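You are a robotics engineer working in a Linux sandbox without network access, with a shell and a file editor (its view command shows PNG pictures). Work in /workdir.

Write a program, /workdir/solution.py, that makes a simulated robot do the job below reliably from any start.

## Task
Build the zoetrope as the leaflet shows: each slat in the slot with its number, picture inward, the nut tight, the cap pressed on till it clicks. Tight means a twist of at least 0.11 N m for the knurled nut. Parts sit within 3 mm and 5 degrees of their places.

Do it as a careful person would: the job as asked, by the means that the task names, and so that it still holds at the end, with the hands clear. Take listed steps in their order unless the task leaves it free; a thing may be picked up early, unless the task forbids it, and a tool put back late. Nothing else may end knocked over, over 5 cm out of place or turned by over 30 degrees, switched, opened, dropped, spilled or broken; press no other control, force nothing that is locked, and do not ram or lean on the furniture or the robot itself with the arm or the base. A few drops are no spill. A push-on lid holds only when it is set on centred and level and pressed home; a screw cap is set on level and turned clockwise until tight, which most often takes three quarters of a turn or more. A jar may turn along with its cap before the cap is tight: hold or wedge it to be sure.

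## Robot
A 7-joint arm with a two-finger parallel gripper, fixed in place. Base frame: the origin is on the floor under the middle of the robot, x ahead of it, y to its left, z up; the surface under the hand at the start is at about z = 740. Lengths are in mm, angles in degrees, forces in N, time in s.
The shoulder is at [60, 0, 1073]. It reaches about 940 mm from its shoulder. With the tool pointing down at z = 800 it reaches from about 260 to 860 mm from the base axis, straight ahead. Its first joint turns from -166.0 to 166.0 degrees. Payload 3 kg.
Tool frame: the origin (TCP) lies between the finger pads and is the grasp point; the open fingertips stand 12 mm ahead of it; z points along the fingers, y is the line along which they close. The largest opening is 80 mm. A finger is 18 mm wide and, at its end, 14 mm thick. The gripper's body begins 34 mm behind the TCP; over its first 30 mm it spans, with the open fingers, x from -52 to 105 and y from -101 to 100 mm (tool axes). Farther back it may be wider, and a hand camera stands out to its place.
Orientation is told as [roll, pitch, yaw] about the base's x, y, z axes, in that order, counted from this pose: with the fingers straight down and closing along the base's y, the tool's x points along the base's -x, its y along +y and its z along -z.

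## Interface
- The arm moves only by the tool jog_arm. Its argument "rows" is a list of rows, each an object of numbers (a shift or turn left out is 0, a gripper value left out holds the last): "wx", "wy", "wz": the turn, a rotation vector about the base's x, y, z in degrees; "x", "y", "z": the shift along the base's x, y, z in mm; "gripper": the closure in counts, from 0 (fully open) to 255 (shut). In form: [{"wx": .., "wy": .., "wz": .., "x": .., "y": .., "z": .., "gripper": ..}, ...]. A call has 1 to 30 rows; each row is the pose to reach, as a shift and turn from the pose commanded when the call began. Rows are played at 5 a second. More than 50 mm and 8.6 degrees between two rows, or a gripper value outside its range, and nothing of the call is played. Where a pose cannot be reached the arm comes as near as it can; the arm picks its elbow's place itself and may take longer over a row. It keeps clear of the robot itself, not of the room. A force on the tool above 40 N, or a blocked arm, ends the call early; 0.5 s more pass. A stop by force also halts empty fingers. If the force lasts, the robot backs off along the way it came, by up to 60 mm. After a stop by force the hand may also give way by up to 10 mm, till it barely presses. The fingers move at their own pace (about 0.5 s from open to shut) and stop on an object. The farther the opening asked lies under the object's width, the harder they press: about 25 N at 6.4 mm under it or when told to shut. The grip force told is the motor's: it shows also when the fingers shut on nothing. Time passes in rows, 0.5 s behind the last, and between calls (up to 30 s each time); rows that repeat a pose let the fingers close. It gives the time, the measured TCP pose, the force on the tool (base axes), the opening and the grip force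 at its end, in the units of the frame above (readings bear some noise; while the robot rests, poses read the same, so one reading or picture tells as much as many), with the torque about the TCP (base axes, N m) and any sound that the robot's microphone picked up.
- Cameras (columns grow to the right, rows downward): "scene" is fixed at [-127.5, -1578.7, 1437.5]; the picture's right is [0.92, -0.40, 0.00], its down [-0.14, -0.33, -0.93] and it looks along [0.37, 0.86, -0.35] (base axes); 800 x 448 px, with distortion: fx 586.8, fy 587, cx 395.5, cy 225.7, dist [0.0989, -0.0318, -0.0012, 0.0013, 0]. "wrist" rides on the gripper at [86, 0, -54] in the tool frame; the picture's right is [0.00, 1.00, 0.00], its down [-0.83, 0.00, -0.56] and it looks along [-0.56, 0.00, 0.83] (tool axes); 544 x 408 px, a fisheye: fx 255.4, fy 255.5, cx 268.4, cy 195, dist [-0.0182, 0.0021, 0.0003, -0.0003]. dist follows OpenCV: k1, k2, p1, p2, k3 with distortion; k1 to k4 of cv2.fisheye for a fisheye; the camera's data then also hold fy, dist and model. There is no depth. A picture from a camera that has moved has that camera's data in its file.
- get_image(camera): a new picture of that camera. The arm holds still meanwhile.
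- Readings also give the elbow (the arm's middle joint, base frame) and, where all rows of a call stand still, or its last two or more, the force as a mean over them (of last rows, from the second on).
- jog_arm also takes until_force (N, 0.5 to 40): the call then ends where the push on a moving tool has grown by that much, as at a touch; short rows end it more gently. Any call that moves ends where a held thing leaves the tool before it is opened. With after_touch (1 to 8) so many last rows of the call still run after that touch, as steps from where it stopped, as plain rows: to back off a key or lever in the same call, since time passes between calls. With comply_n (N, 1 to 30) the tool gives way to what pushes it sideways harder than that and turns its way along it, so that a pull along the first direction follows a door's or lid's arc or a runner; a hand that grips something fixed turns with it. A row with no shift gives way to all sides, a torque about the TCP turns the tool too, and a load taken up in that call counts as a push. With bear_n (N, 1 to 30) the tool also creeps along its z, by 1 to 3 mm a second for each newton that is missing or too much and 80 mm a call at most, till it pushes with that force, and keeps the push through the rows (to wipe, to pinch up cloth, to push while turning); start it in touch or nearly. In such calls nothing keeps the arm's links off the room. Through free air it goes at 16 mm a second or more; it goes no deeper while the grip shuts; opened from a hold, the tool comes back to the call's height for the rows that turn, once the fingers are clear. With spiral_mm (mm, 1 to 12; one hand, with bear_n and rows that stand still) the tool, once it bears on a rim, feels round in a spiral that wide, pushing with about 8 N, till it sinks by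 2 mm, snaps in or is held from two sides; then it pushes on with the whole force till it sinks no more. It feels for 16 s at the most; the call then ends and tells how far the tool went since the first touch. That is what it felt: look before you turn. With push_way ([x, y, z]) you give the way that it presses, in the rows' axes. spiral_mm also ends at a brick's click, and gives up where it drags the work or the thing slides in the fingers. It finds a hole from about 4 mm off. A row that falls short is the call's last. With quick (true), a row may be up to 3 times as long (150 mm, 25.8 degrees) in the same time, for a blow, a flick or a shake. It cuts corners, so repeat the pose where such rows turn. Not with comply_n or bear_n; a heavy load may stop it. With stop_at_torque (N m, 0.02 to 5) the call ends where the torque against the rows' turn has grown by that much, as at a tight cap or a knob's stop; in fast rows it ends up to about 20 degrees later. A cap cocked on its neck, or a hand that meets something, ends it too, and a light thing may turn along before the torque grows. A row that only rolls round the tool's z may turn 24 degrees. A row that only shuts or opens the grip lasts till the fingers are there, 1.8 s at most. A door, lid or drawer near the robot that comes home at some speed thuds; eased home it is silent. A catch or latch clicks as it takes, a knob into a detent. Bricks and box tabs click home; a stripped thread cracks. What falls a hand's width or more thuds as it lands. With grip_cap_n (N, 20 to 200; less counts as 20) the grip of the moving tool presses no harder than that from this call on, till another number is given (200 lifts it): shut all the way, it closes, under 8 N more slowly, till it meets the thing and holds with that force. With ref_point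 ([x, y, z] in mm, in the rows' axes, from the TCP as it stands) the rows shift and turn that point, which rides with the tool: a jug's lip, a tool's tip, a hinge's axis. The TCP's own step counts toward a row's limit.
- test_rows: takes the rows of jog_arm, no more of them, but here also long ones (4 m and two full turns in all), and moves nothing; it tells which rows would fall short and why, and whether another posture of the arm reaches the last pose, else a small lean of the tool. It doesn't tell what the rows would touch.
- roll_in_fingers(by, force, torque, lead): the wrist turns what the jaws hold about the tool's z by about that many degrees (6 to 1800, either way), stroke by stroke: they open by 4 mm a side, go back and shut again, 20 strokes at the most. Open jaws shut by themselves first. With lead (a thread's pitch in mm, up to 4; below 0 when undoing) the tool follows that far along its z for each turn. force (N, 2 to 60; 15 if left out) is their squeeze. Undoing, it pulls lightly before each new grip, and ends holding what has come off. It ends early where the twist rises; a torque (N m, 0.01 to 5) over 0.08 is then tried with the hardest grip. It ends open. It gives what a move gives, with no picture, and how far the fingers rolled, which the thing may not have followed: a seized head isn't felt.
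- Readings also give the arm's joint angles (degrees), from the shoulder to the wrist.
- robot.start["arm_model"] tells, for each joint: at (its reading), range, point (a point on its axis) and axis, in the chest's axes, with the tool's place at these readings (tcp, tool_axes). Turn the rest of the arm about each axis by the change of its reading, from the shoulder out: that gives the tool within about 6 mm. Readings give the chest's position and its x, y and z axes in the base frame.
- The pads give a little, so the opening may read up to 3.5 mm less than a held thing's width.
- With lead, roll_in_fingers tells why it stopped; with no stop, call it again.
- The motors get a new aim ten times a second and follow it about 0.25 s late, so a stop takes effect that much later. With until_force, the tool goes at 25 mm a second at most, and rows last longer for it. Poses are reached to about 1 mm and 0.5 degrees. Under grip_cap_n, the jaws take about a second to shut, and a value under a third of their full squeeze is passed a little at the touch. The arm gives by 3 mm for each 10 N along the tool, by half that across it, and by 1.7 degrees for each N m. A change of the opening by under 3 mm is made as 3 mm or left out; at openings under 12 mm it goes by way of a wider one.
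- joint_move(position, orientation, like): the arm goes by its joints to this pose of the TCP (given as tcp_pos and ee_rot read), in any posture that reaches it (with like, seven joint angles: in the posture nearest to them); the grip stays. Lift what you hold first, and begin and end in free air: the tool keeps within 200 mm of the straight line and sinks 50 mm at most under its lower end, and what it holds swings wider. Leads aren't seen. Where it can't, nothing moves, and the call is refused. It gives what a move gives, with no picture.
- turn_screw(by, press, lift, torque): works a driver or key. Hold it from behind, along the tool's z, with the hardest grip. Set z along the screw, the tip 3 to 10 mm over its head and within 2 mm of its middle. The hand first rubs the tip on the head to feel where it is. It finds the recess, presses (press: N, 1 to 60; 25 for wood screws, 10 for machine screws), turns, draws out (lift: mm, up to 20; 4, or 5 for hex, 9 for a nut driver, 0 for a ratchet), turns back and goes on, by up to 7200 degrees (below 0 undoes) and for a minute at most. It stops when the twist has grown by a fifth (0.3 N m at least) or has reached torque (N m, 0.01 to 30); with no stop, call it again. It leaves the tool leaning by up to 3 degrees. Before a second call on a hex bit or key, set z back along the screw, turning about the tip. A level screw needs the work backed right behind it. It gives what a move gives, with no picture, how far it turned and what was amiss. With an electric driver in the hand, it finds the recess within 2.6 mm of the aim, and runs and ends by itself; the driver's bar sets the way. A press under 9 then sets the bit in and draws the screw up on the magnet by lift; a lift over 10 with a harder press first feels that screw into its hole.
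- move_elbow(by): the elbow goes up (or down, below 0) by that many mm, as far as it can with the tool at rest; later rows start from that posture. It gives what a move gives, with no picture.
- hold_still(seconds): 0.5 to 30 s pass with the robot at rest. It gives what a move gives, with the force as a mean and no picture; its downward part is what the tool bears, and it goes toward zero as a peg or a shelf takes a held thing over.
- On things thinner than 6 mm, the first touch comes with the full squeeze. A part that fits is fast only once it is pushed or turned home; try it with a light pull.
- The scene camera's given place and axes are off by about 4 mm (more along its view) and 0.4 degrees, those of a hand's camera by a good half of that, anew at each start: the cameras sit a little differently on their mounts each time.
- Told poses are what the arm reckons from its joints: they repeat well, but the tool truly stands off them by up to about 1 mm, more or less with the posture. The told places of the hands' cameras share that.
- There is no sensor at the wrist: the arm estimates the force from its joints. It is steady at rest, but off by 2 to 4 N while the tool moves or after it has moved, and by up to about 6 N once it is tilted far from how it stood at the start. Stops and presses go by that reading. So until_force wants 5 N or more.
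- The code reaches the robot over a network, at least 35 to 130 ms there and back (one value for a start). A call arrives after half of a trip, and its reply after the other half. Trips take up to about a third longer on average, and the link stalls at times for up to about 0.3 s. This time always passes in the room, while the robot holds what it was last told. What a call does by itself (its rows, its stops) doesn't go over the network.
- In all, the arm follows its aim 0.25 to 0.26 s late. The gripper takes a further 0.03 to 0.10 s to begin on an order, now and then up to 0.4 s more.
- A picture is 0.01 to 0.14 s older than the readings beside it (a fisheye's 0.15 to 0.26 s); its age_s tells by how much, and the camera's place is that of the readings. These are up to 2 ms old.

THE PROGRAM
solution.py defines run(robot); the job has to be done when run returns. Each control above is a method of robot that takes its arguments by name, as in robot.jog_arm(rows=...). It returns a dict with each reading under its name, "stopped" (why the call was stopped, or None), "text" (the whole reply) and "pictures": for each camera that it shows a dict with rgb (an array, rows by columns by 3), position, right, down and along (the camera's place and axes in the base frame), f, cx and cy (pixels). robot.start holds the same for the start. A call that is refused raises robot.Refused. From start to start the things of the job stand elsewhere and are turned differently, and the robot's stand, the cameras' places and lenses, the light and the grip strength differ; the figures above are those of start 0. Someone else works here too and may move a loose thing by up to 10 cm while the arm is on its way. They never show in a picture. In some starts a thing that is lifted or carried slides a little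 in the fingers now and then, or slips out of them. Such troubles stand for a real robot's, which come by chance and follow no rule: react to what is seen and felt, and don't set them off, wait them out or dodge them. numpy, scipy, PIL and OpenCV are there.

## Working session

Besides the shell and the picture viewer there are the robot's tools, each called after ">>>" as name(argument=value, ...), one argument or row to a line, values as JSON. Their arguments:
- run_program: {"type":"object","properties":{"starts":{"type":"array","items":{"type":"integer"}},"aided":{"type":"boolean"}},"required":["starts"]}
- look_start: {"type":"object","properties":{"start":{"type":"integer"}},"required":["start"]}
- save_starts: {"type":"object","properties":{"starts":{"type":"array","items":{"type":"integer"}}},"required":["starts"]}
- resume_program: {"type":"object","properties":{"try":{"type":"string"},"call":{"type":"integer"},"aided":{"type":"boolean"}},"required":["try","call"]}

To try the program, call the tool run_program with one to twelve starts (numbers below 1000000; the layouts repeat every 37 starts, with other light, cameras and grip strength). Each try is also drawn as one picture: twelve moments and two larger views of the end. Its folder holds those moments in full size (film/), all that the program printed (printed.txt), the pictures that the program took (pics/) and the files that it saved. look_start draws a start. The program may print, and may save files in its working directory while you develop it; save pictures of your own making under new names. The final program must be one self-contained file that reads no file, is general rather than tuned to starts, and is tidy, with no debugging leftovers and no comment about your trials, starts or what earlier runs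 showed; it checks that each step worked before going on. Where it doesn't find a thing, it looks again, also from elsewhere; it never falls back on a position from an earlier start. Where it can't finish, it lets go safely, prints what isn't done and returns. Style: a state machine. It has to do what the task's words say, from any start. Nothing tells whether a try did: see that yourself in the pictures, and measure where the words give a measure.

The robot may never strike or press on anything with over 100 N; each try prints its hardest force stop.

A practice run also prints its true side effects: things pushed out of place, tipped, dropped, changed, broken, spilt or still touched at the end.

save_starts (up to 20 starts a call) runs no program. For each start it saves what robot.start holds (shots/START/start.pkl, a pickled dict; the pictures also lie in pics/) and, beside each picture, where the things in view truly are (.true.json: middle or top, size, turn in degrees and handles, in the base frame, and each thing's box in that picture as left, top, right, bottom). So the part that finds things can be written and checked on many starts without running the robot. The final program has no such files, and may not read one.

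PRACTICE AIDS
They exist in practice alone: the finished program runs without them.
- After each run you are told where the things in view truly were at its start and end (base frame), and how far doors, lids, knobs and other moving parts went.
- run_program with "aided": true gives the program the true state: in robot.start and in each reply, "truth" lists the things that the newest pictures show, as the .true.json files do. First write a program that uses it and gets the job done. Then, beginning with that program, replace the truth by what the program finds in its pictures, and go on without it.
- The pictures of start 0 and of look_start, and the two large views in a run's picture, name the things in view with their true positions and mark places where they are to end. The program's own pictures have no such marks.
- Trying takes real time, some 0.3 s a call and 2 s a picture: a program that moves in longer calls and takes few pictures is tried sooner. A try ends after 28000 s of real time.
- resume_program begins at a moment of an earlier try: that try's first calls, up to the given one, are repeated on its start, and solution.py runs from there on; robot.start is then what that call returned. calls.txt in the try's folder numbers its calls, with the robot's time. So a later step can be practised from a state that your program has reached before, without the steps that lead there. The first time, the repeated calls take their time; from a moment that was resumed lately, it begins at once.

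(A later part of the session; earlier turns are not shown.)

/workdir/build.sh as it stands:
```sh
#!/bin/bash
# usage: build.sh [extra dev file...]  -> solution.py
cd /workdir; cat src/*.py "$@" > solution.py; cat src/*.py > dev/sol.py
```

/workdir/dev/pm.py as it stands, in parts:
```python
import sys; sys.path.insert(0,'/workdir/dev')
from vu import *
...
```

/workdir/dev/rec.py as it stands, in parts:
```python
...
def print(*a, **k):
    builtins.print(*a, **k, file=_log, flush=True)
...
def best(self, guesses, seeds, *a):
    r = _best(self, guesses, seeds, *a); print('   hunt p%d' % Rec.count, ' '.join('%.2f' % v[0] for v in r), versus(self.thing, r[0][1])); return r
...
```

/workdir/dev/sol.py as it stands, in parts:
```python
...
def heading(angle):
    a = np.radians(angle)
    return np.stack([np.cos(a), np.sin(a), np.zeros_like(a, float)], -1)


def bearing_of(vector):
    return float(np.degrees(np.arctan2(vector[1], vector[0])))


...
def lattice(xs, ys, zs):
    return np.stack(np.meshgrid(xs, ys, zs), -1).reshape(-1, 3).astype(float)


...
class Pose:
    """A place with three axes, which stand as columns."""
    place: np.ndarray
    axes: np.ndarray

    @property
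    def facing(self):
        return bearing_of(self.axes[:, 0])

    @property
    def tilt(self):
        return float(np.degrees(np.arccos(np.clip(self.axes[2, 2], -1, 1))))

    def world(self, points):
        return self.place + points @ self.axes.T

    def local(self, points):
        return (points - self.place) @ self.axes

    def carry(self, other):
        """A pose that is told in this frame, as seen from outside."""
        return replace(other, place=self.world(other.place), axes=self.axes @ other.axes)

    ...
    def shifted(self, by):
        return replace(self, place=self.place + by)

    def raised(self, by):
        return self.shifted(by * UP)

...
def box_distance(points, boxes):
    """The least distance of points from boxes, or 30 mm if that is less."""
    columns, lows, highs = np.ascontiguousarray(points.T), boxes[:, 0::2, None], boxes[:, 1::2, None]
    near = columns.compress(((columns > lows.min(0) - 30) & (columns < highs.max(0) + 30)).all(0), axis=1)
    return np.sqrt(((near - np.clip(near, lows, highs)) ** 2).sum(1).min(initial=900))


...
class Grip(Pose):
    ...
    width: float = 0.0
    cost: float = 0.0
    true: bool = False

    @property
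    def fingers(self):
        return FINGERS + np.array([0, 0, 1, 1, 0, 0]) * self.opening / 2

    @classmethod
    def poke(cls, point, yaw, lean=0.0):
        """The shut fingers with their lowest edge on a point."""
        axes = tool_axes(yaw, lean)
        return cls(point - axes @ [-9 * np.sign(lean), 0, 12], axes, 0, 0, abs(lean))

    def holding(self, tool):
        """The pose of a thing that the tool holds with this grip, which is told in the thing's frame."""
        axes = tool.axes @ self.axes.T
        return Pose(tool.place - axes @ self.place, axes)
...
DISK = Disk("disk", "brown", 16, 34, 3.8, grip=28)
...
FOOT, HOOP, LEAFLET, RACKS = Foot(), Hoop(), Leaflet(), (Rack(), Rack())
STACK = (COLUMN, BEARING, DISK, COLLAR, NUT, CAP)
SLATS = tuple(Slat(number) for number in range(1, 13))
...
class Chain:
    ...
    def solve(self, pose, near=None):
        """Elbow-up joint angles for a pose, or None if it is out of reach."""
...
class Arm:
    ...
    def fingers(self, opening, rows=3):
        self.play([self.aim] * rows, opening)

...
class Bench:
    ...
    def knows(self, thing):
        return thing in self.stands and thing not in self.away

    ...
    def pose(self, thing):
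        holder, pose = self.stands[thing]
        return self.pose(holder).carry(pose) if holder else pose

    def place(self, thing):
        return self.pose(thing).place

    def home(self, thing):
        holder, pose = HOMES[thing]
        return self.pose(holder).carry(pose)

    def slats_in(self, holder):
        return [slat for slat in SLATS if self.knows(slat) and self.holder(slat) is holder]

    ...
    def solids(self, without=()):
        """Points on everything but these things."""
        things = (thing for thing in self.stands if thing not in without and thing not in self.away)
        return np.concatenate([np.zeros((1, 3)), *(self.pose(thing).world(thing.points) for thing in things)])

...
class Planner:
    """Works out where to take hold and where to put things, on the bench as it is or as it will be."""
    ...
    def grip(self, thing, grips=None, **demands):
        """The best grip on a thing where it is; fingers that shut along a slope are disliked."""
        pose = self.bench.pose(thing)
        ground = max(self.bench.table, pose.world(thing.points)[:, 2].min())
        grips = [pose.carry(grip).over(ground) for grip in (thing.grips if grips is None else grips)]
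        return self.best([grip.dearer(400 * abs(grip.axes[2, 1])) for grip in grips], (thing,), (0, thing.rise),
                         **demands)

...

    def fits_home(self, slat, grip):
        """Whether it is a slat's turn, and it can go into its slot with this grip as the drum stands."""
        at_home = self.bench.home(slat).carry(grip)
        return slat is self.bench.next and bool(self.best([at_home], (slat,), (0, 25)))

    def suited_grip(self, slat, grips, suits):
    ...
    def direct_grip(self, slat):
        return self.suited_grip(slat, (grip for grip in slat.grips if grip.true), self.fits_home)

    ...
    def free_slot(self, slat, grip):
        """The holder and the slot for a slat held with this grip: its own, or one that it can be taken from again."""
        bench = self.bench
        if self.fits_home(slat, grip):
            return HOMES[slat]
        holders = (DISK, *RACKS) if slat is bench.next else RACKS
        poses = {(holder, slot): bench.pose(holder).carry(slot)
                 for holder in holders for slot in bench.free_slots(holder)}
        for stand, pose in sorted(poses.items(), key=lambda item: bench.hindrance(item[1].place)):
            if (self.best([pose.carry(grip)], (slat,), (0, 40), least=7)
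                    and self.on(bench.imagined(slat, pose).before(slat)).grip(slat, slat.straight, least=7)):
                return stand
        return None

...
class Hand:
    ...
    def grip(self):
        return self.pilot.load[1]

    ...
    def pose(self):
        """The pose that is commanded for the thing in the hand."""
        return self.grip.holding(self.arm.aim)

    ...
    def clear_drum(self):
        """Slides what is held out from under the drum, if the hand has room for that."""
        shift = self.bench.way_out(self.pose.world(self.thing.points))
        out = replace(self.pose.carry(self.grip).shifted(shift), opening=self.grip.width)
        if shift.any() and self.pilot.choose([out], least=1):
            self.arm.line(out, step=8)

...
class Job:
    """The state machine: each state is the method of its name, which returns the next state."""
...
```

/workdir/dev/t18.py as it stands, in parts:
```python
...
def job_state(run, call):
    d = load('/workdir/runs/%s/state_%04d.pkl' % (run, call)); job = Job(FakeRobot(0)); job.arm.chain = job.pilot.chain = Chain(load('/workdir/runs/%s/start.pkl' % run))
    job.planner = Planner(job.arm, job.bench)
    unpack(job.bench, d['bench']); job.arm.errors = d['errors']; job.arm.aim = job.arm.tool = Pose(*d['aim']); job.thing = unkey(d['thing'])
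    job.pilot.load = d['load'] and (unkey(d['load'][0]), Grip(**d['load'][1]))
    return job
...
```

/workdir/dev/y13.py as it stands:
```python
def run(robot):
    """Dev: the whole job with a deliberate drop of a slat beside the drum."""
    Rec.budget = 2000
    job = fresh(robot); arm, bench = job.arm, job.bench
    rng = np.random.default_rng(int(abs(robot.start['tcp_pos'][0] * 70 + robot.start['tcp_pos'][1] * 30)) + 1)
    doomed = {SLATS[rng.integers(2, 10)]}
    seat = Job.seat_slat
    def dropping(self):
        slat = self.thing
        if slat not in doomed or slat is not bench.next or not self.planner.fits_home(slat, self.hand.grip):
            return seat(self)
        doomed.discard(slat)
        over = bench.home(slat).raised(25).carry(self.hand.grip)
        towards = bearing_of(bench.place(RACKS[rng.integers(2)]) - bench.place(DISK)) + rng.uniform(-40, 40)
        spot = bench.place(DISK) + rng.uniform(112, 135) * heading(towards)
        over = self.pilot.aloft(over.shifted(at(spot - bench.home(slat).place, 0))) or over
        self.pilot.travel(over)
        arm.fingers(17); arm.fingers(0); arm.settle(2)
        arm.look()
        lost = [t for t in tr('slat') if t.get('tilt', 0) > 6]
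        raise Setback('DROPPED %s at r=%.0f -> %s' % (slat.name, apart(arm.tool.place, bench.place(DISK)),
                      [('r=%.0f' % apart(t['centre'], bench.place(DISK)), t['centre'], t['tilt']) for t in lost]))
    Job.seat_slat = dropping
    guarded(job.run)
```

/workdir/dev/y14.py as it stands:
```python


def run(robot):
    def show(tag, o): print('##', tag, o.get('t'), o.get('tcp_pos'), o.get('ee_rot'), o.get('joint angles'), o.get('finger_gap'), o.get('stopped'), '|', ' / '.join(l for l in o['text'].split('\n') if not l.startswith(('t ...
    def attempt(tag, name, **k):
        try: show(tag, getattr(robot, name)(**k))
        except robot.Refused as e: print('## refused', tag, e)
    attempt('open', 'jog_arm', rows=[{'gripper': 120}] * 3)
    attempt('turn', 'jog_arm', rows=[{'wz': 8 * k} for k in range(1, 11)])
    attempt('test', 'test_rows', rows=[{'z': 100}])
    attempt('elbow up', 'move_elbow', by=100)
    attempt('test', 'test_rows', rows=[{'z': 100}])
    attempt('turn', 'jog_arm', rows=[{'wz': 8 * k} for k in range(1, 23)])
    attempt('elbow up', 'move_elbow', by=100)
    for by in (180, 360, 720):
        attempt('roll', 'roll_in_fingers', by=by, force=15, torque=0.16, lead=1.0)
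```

View /tmp/v.png

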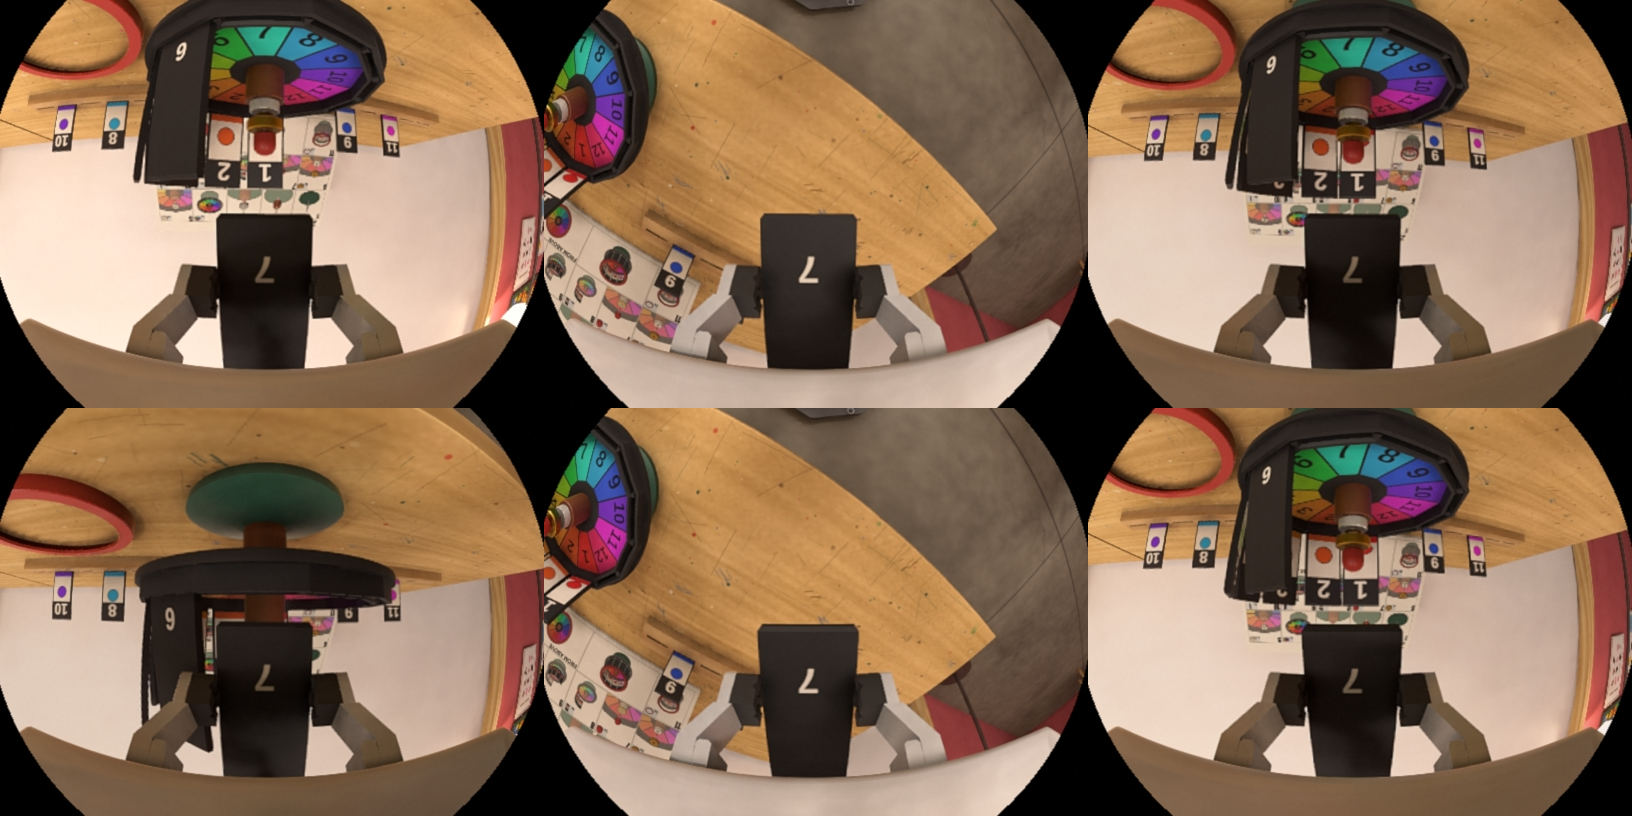

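```bash
cd /workdir; cat > /tmp/e.py <<'EOF'
import sys
sys.path.insert(0,'/workdir/dev'); from ed import *
sub('10_head', '''    @classmethod
    def poke(''', '''    @property
    def shut(self):
        return replace(self, opening=self.width)

    @classmethod
    def poke(''')
sub('85_hand', "out = replace(self.pose.carry(self.grip).shifted(shift), opening=self.grip.width)", "out = self.pose.carry(self.grip.shut).shifted(shift)")
sub('80_plan', '''    def fits_home(self, slat, grip):
        """Whether it is a slat's turn, and it can go into its slot with this grip as the drum stands."""
        at_home = self.bench.home(slat).carry(grip)
        return slat is self.bench.next and bool(self.best([at_home], (slat,), (0, 25)))
''', '''    def can_stand(self, slat, pose, grip, rises, **demands):
        """Whether the hand has the room and the reach to bring a slat down to a pose, and to open there."""
        return all(self.best([pose.carry(way)], (slat,), rises, **demands) for way in (grip, grip.shut))

    def fits_home(self, slat, grip):
        """Whether it is a slat's turn, and it can go into its slot with this grip as the drum stands."""
        return slat is self.bench.next and self.can_stand(slat, self.bench.home(slat), grip, (0, 25))
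''')
sub('80_plan', '''            if (self.best([pose.carry(grip)], (slat,), (0, 40), least=7)
''', '''            if (self.can_stand(slat, pose, grip, (0, 40), least=7)
''')
EOF
python /tmp/e.py; ./build.sh dev/rec.py dev/y13.py; cd dev; cat t18.py | head -20; cat > t79.py <<'EOF'
"""Does the shut check change natural choices?"""
from t18 import *
import re
new=Planner.can_stand
old=lambda self,slat,pose,grip,rises,**d: bool(self.best([pose.carry(grip)],(slat,),rises,**d))
for d in sorted(glob.glob('/workdir/runs/07[02]_start*'))[int(sys.argv[1])::2]:
    run=os.path.basename(d); log=open(d+'/log.txt').read(); diff=[]; n=0
    for m in re.finditer(r'^(FETCH|SEAT_SLAT) slat (\d+) t=\d+ p=\d+ c=(\d+)',log,re.M):
        job=job_state(run,int(m.group(3))); slat=SLATS[int(m.group(2))-1]; res=[]
        if m.group(1)=='FETCH' and not job.bench.knows(slat): continue
        if m.group(1)!='FETCH' and not job.hand.thing: continue
        for f in (old,new):
            Planner.can_stand=f
            if m.group(1)=='FETCH':
                g=job.planner.direct_grip(slat); res.append(g and round(g.cost,1))
            else:
                s=job.planner.free_slot(slat,job.hand.grip); res.append(s and (s[0].name,tuple(s[1].place.round().tolist())))
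        n+=1
        if res[0]!=res[1]: diff.append((m.group(1),slat.number,m.group(3),res))
    print(run,n,diff,flush=True)
EOF
export OMP_NUM_THREADS=1; (timeout 500 python t79.py 0 > /tmp/a.txt 2>&1 &); timeout 500 python t79.py 1 > /tmp/b.txt 2>&1; sleep 5; cat /tmp/a.txt /tmp/b.txt
```

```text
from off import *
import time
def job_state(run, call):
    d = load('/workdir/runs/%s/state_%04d.pkl' % (run, call)); job = Job(FakeRobot(0)); job.arm.chain = job.pilot.chain = Chain(load('/workdir/runs/%s/start.pkl' % run))
    job.planner = Planner(job.arm, job.bench)
    unpack(job.bench, d['bench']); job.arm.errors = d['errors']; job.arm.aim = job.arm.tool = Pose(*d['aim']); job.thing = unkey(d['thing'])
    job.pilot.load = d['load'] and (unkey(d['load'][0]), Grip(**d['load'][1]))
    return job
def why(job, thing):
    b, pl = job.bench, job.planner.pilot
    pose = b.pose(thing); ground = max(b.table, pose.world(thing.points)[:, 2].min()); solids = b.solids((thing,))
    print(thing.name, pose.world(thing.middle), pose.axes)
    c = Counter(); rows = []
    for g0 in thing.grips:
        g = pose.carry(g0).over(ground)
        if not from_above(g): continue
        way = [g.backed(r) for r in (0, thing.rise)]
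        sp = [bool(pl.chain.spans(w)) for w in way]
        room = [round(pl.room(p, solids), 1) for p in (*way, way[0].backed(45), way[0].backed(90))]
        re = [pl.reaches([w], solids) for w in way]
070_start234 24 []
070_start236 24 []
070_start238 28 [('SEAT_SLAT', 8, '543', [('disk', (76.0, 44.0, 6.0)), ('rack', (0.0, -78.0, 6.0))])]
070_start240 24 []
070_start242 24 []
070_start244 24 []
072_start246 37 []
072_start248 32 [('SEAT_SLAT', 7, '601', [('disk', (-88.0, -0.0, 6.0)), ('disk', (-76.0, 44.0, 6.0))])]
072_start250 28 []
072_start252 31 [('SEAT_SLAT', 5, '507', [('disk', (-44.0, -76.0, 6.0)), None])]
070_start235 24 []
070_start237 28 [('SEAT_SLAT', 11, '688', [('disk', (44.0, 76.0, 6.0)), ('rack', (0.0, -26.0, 6.0))])]
070_start239 24 []
070_start241 26 []
070_start243 26 []
070_start245 24 []
072_start247 31 [('SEAT_SLAT', 7, '573', [('disk', (-88.0, -0.0, 6.0)), ('disk', (-76.0, 44.0, 6.0))])]
072_start249 28 []
072_start251 29 [('SEAT_SLAT', 6, '585', [('disk', (-76.0, -44.0, 6.0)), ('disk', (-88.0, -0.0, 6.0))])]
072_start253 29 [('SEAT_SLAT', 3, '462', [('disk', (44.0, -76.0, 6.0)), ('disk', (0.0, -88.0, 6.0))])]
072_start255 31 [('SEAT_SLAT', 7, '541', [('disk', (-88.0, -0.0, 6.0)), None]), ('SEAT_SLAT', 7, '553', [('disk', (-88.0, -0.0, 6.0)), None]), ('SEAT_SLAT', 7, '596', [('disk', (-88.0, -0.0, 6.0)), None])]
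```

```bash
cd /workdir/dev; cat > t80.py <<'EOF'
from t18 import *
for run,call,n in [('070_start238',543,8),('070_start237',688,11),('072_start248',601,7),('072_start252',507,5),('072_start247',573,7),('072_start251',585,6),('072_start253',462,3),('072_start255',541,7)]:
    job=job_state(run,call); b=job.bench; slat=SLATS[n-1]; g=job.hand.grip; h=b.home(slat).carry(g); sol=b.solids((slat,))
    dense=np.concatenate([b.pose(s).world(lattice([-2.5,2.5],np.linspace(-20.5,20.5,21),np.linspace(0,96,49))) for s in b.slats_in(DISK)])
    rows=[]
    for box in (0,1):
        r=[]
        for z in range(0,100,12):
            l=h.raised(z).local(dense); l[:,1]=abs(l[:,1]); r.append(box_distance(l,h.shut.fingers[box:box+1]))
        rows.append(np.round(r,1))
    print(run,n,'TCP in slat',g.place.round(1),'z axis',g.axes[:,2].round(2),*rows, 'joints', job.arm.chain.solve(h), [job.arm.chain.solve(h.raised(z)) is not None for z in range(0,100,12)])
EOF
OMP_NUM_THREADS=1 timeout 200 python t80.py; cd ..; for s in 070_start238 070_start237; do sed -n '/SEAT_SLAT slat \(8\|11\) .*c=\(543\|688\)/,+8p' runs/$s/log.txt | cut -c1-150; done;  for s in 247 248 251 252 253; do grep -A6 '   held' runs/072_start$s/log.txt | cut -c1-150 | tail -7; done
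```

```text
070_start238 8 TCP in slat [ -0.4 -11.   90.2] z axis [ 0.    0.31 -0.95] [ 3.8  6.2  9.9 18.4 29.4 30.  30.  30.  30. ] [ 1.4  8.4 20.1 30.  30.  30.  30.  30.  30. ] joints None [False, False, True, True, True, True, True, True, True]
070_start237 11 TCP in slat [-13.9   0.   53.9] z axis [ 0.74  0.   -0.67] [ 0.   0.   0.   0.   1.8  9.8 18.4 29.1 30. ] [10.3 10.3 10.3 11.3 18.8 26.8 30.  30.  30. ] joints [ -25.06    1.52   -0.    156.26   90.55   43.49 -149.41] [True, True, True, True, True, True, True, True, True]
072_start248 7 TCP in slat [-13.6  -0.   74.1] z axis [ 0.74  0.   -0.67] [ 0.   0.   0.   7.1 15.2 25.5 30.  30.  30. ] [10.  10.  16.  24.1 30.  30.  30.  30.  30. ] joints [  11.35    8.74    0.    141.2    53.25   62.16 -147.31] [True, True, True, True, True, True, True, True, True]
072_start252 5 TCP in slat [-14.1  -0.   95.6] z axis [ 0.74  0.   -0.67] [ 0.   5.8 13.8 23.4 30.  30.  30.  30.  30. ] [14.8 22.8 30.  30.  30.  30.  30.  30.  30. ] joints [  10.07   -4.96    0.01  155.74   62.49   56.55 -144.36] [True, True, True, True, True, True, True, True, True]
072_start247 7 TCP in slat [-14.4   0.   33.1] z axis [ 0.83 -0.   -0.56] [ 0.   0.   0.   0.   0.   0.   4.4 11.2 20.8] [12.3 12.3 12.3 12.3 12.3 14.7 21.4 28.1 30. ] joints [  23.22   23.99   -0.    126.95   30.62   80.31 -162.64] [True, True, True, True, True, True, True, True, True]
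072_start251 6 TCP in slat [-13.2   0.   95.8] z axis [ 0.74 -0.   -0.67] [ 0.   5.3 13.3 23.2 30.  30.  30.  30.  30. ] [14.2 22.3 30.  30.  30.  30.  30.  30.  30. ] joints [  62.04   55.73   -0.     56.81  -10.16  114.44 -192.68] [True, True, True, True, True, True, True, True, True]
072_start253 3 TCP in slat [-14.3   0.   53.2] z axis [ 0.83 -0.   -0.56] [ 0.   0.   0.   0.   2.2  8.9 17.4 28.4 30. ] [12.2 12.2 12.2 12.9 19.2 25.9 30.  30.  30. ] joints [  11.4    29.04   -0.    114.67   37.71   83.28 -154.11] [True, True, True, True, True, True, True, True, True]
072_start255 7 TCP in slat [-14.1  -0.   33. ] z axis [ 0.83 -0.   -0.56] [ 0.   0.   0.   0.   0.   0.   4.2 10.9 20.7] [12.  12.  12.  12.  12.  14.5 21.2 27.9 30. ] joints [  39.19   -3.87    0.    172.06  157.83   44.91 -174.65] [True, True, True, False, False, False, False, False, False]
SEAT_SLAT slat 8 t=893 p=70 c=543
FETCH slat 8 t=912 p=72 c=557
   grip slat 8 tilt 22 cost 39 w 5 True
SEAT_SLAT slat 8 t=926 p=73 c=567
FETCH slat 9 t=943 p=75 c=581
   grip slat 9 tilt 38 cost 68 w 5 True
SEAT_SLAT slat 9 t=962 p=76 c=595
FETCH slat 10 t=980 p=78 c=608
   grip slat 10 tilt 16 cost 19 w 5 True
SEAT_SLAT slat 11 t=1103 p=104 c=688
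   HAND slat 11 p 104 off [ 0.9 -0.1 -0.7] tilt 48 gap 39.9
   held [0. 0. 0.] turn 0.0 [282. 179. 959.] tilt 48 true tilt 48 err [ 1.  1. -1.]
   leans [ 4.   4.   4.2  4.2  4.2  4.1  0.  -2.5 -1.  -4.  -4.2] p 109
FETCH slat 12 t=1144 p=109 c=714
SEAT_SLAT slat 12 t=1159 p=110 c=727
STRAIGHTEN hoop t=1180 p=112 c=741
   leans [ 1.5  4.   4.2  4.2  4.2  4.2 -0.5 -3.7  2.8 -4.  -4.2 -0.4] p 114
STRAIGHTEN hoop t=1273 p=114 c=811
   held [0. 0. 0.] turn 0.0 [ 71. 454. 955.] tilt 56 true tilt 56 err [-0.  0.  0.]
   leans [ 4.5  4.5  4.2  4.5  4.8 -3.2  2.2] p 95
FETCH slat 8 t=1004 p=95 c=599
SEAT_SLAT slat 8 t=1020 p=96 c=612
FETCH slat 9 t=1038 p=98 c=625
   grip slat 9 tilt 8 cost 10 w 5 True
SEAT_SLAT slat 9 t=1054 p=99 c=639
   held [0. 0. 0.] turn 0.0 [ 50. 420. 960.] tilt 48 true tilt 48 err [0. 1. 0.]
   leans [ 4.2  4.  -3.7  4.   4.  -4.   3.8] p 103
FETCH slat 8 t=1062 p=103 c=627
SEAT_SLAT slat 8 t=1080 p=104 c=640
FETCH slat 9 t=1101 p=106 c=655
SEAT_SLAT slat 9 t=1118 p=107 c=669
FETCH slat 10 t=1141 p=109 c=684
   held [0. 0. 0.] turn 0.0 [120. 501. 960.] tilt 48 true tilt 48 err [-0.  0.  1.]
   leans [ 4.4  4.   4.   0.2 -3.5  0.6] p 98
FETCH slat 7 t=1033 p=98 c=610
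SEAT_SLAT slat 7 t=1049 p=99 c=623
FETCH slat 8 t=1067 p=101 c=636
SEAT_SLAT slat 8 t=1082 p=102 c=650
FETCH slat 9 t=1100 p=104 c=663
   held [0. 0. 0.] turn 0.0 [111. 335. 959.] tilt 48 true tilt 48 err [ 0.  1. -1.]
   leans [ 4.5  4.2  4.  -2.5  1.5] p 87
FETCH slat 6 t=936 p=87 c=535
SEAT_SLAT slat 6 t=952 p=88 c=548
FETCH slat 7 t=973 p=90 c=561
SEAT_SLAT slat 7 t=991 p=91 c=575
FETCH slat 8 t=1011 p=93 c=588
   held [0. 0. 0.] turn 0.0 [114. 322. 955.] tilt 56 true tilt 56 err [-0.  1.  0.]
   leans [ 0.4 -3.5  0.2] p 79
FETCH slat 4 t=840 p=79 c=488
SEAT_SLAT slat 4 t=856 p=80 c=501
FETCH slat 5 t=874 p=82 c=514
SEAT_SLAT slat 5 t=890 p=83 c=528
FETCH slat 6 t=912 p=85 c=541
```

```bash
cd /workdir; cat > /tmp/e.py <<'EOF'
import sys
sys.path.insert(0,'/workdir/dev'); from ed import *
sub('10_head', '''    @property
    def shut(self):
        return replace(self, opening=self.width)

''', '')
sub('85_hand', "out = self.pose.carry(self.grip.shut).shifted(shift)", "out = replace(self.pose.carry(self.grip).shifted(shift), opening=self.grip.width)")
sub('80_plan', '''    def can_stand(self, slat, pose, grip, rises, **demands):
        """Whether the hand has the room and the reach to bring a slat down to a pose, and to open there."""
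        return all(self.best([pose.carry(way)], (slat,), rises, **demands) for way in (grip, grip.shut))
''', '''    def can_stand(self, slat, pose, grip, rise, **demands):
        """Whether a slat can be brought down to a pose; fingers on its edges have to come straight from high up."""
        rises = (0, rise) if grip.true else range(0, 100, 24)
        return bool(self.best([pose.carry(grip)], (slat,), rises, **demands))
''')
sub('80_plan', "self.bench.home(slat), grip, (0, 25))", "self.bench.home(slat), grip, 25)")
sub('80_plan', "pose, grip, (0, 40), least=7)", "pose, grip, 40, least=7)")
EOF
python /tmp/e.py; ./build.sh dev/rec.py dev/y13.py; cd dev; sed -i 's/^old=.*/old=lambda self,slat,pose,grip,rise,**d: bool(self.best([pose.carry(grip)],(slat,),(0,rise),**d))/' t79.py
export OMP_NUM_THREADS=1; (timeout 500 python t79.py 0 > /tmp/a.txt 2>&1 &); timeout 500 python t79.py 1 > /tmp/b.txt 2>&1; sleep 5; cat /tmp/a.txt /tmp/b.txt | grep -v '\[\]'
```

```text
072_start255 31 [('SEAT_SLAT', 7, '541', [('disk', (-88.0, -0.0, 6.0)), None]), ('SEAT_SLAT', 7, '553', [('disk', (-88.0, -0.0, 6.0)), None])]
```

```bash
cd /workdir; ls runs/071_start1005 | head; ls runs/071_start1005/pics | head -3; cat runs/071_start1005/pics/$(ls runs/071_start1005/pics | grep json | head -1); head -5 runs/071_start1005/calls.txt; ls runs/071_start1005/pics/*.json | head -3
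```

```text
calls.txt
film
film.png
pics
printed.txt
solution.py
000_scene.json
000_scene.png
000_wrist.json
{"position": [-3863.4, 2410.3, 1892.4], "right": [-0.817, -0.5767, 0.0], "down": [-0.1428, 0.2023, -0.9689], "along": [0.5587, -0.7915, -0.2476], "f": 493.4, "cx": 395.5, "cy": 225.7, "fy": 493.5, "dist": [0.0989, -0.0318, -0.0012, 0.0013, 0], "model": "radial", "age_s": 0.072}1 2.1 s joint_move
2 4.3 s joint_move
3 5.1 s jog_arm
4 6.2 s hold_still
5 6.3 s get_image
runs/071_start1005/pics/000_scene.json
runs/071_start1005/pics/000_wrist.json
runs/071_start1005/pics/006_wrist.json
```

```bash
cd /workdir; python - <<'EOF'
s=open('dev/y13.py').read()
s=s.replace("    seat = Job.seat_slat\n","    if abs(robot.start['pictures']['scene']['position'][0] + 3863.4) < 0.2: doomed = set()\n    seat = Job.seat_slat\n")
s=s.replace("towards = bearing_of(bench.place(RACKS[rng.integers(2)]) - bench.place(DISK)) + rng.uniform(-40, 40)",
"near = cKDTree(bench.solids((FOOT, *STACK, LEAFLET, *bench.slats_in(DISK)))[:, :2])\n        ways = np.arange(0, 360, 10.)\n        gaps = near.query((bench.place(DISK) + 120 * heading(ways))[:, :2])[0]\n        towards = rng.choice(ways[np.argsort(gaps)[:8]])")
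s=s.replace("rng.uniform(112, 135)","rng.uniform(106, 118)")
open('dev/y14.py','w').write(s)
EOF
./build.sh dev/rec.py dev/y14.py
```

```text
(no output)
```

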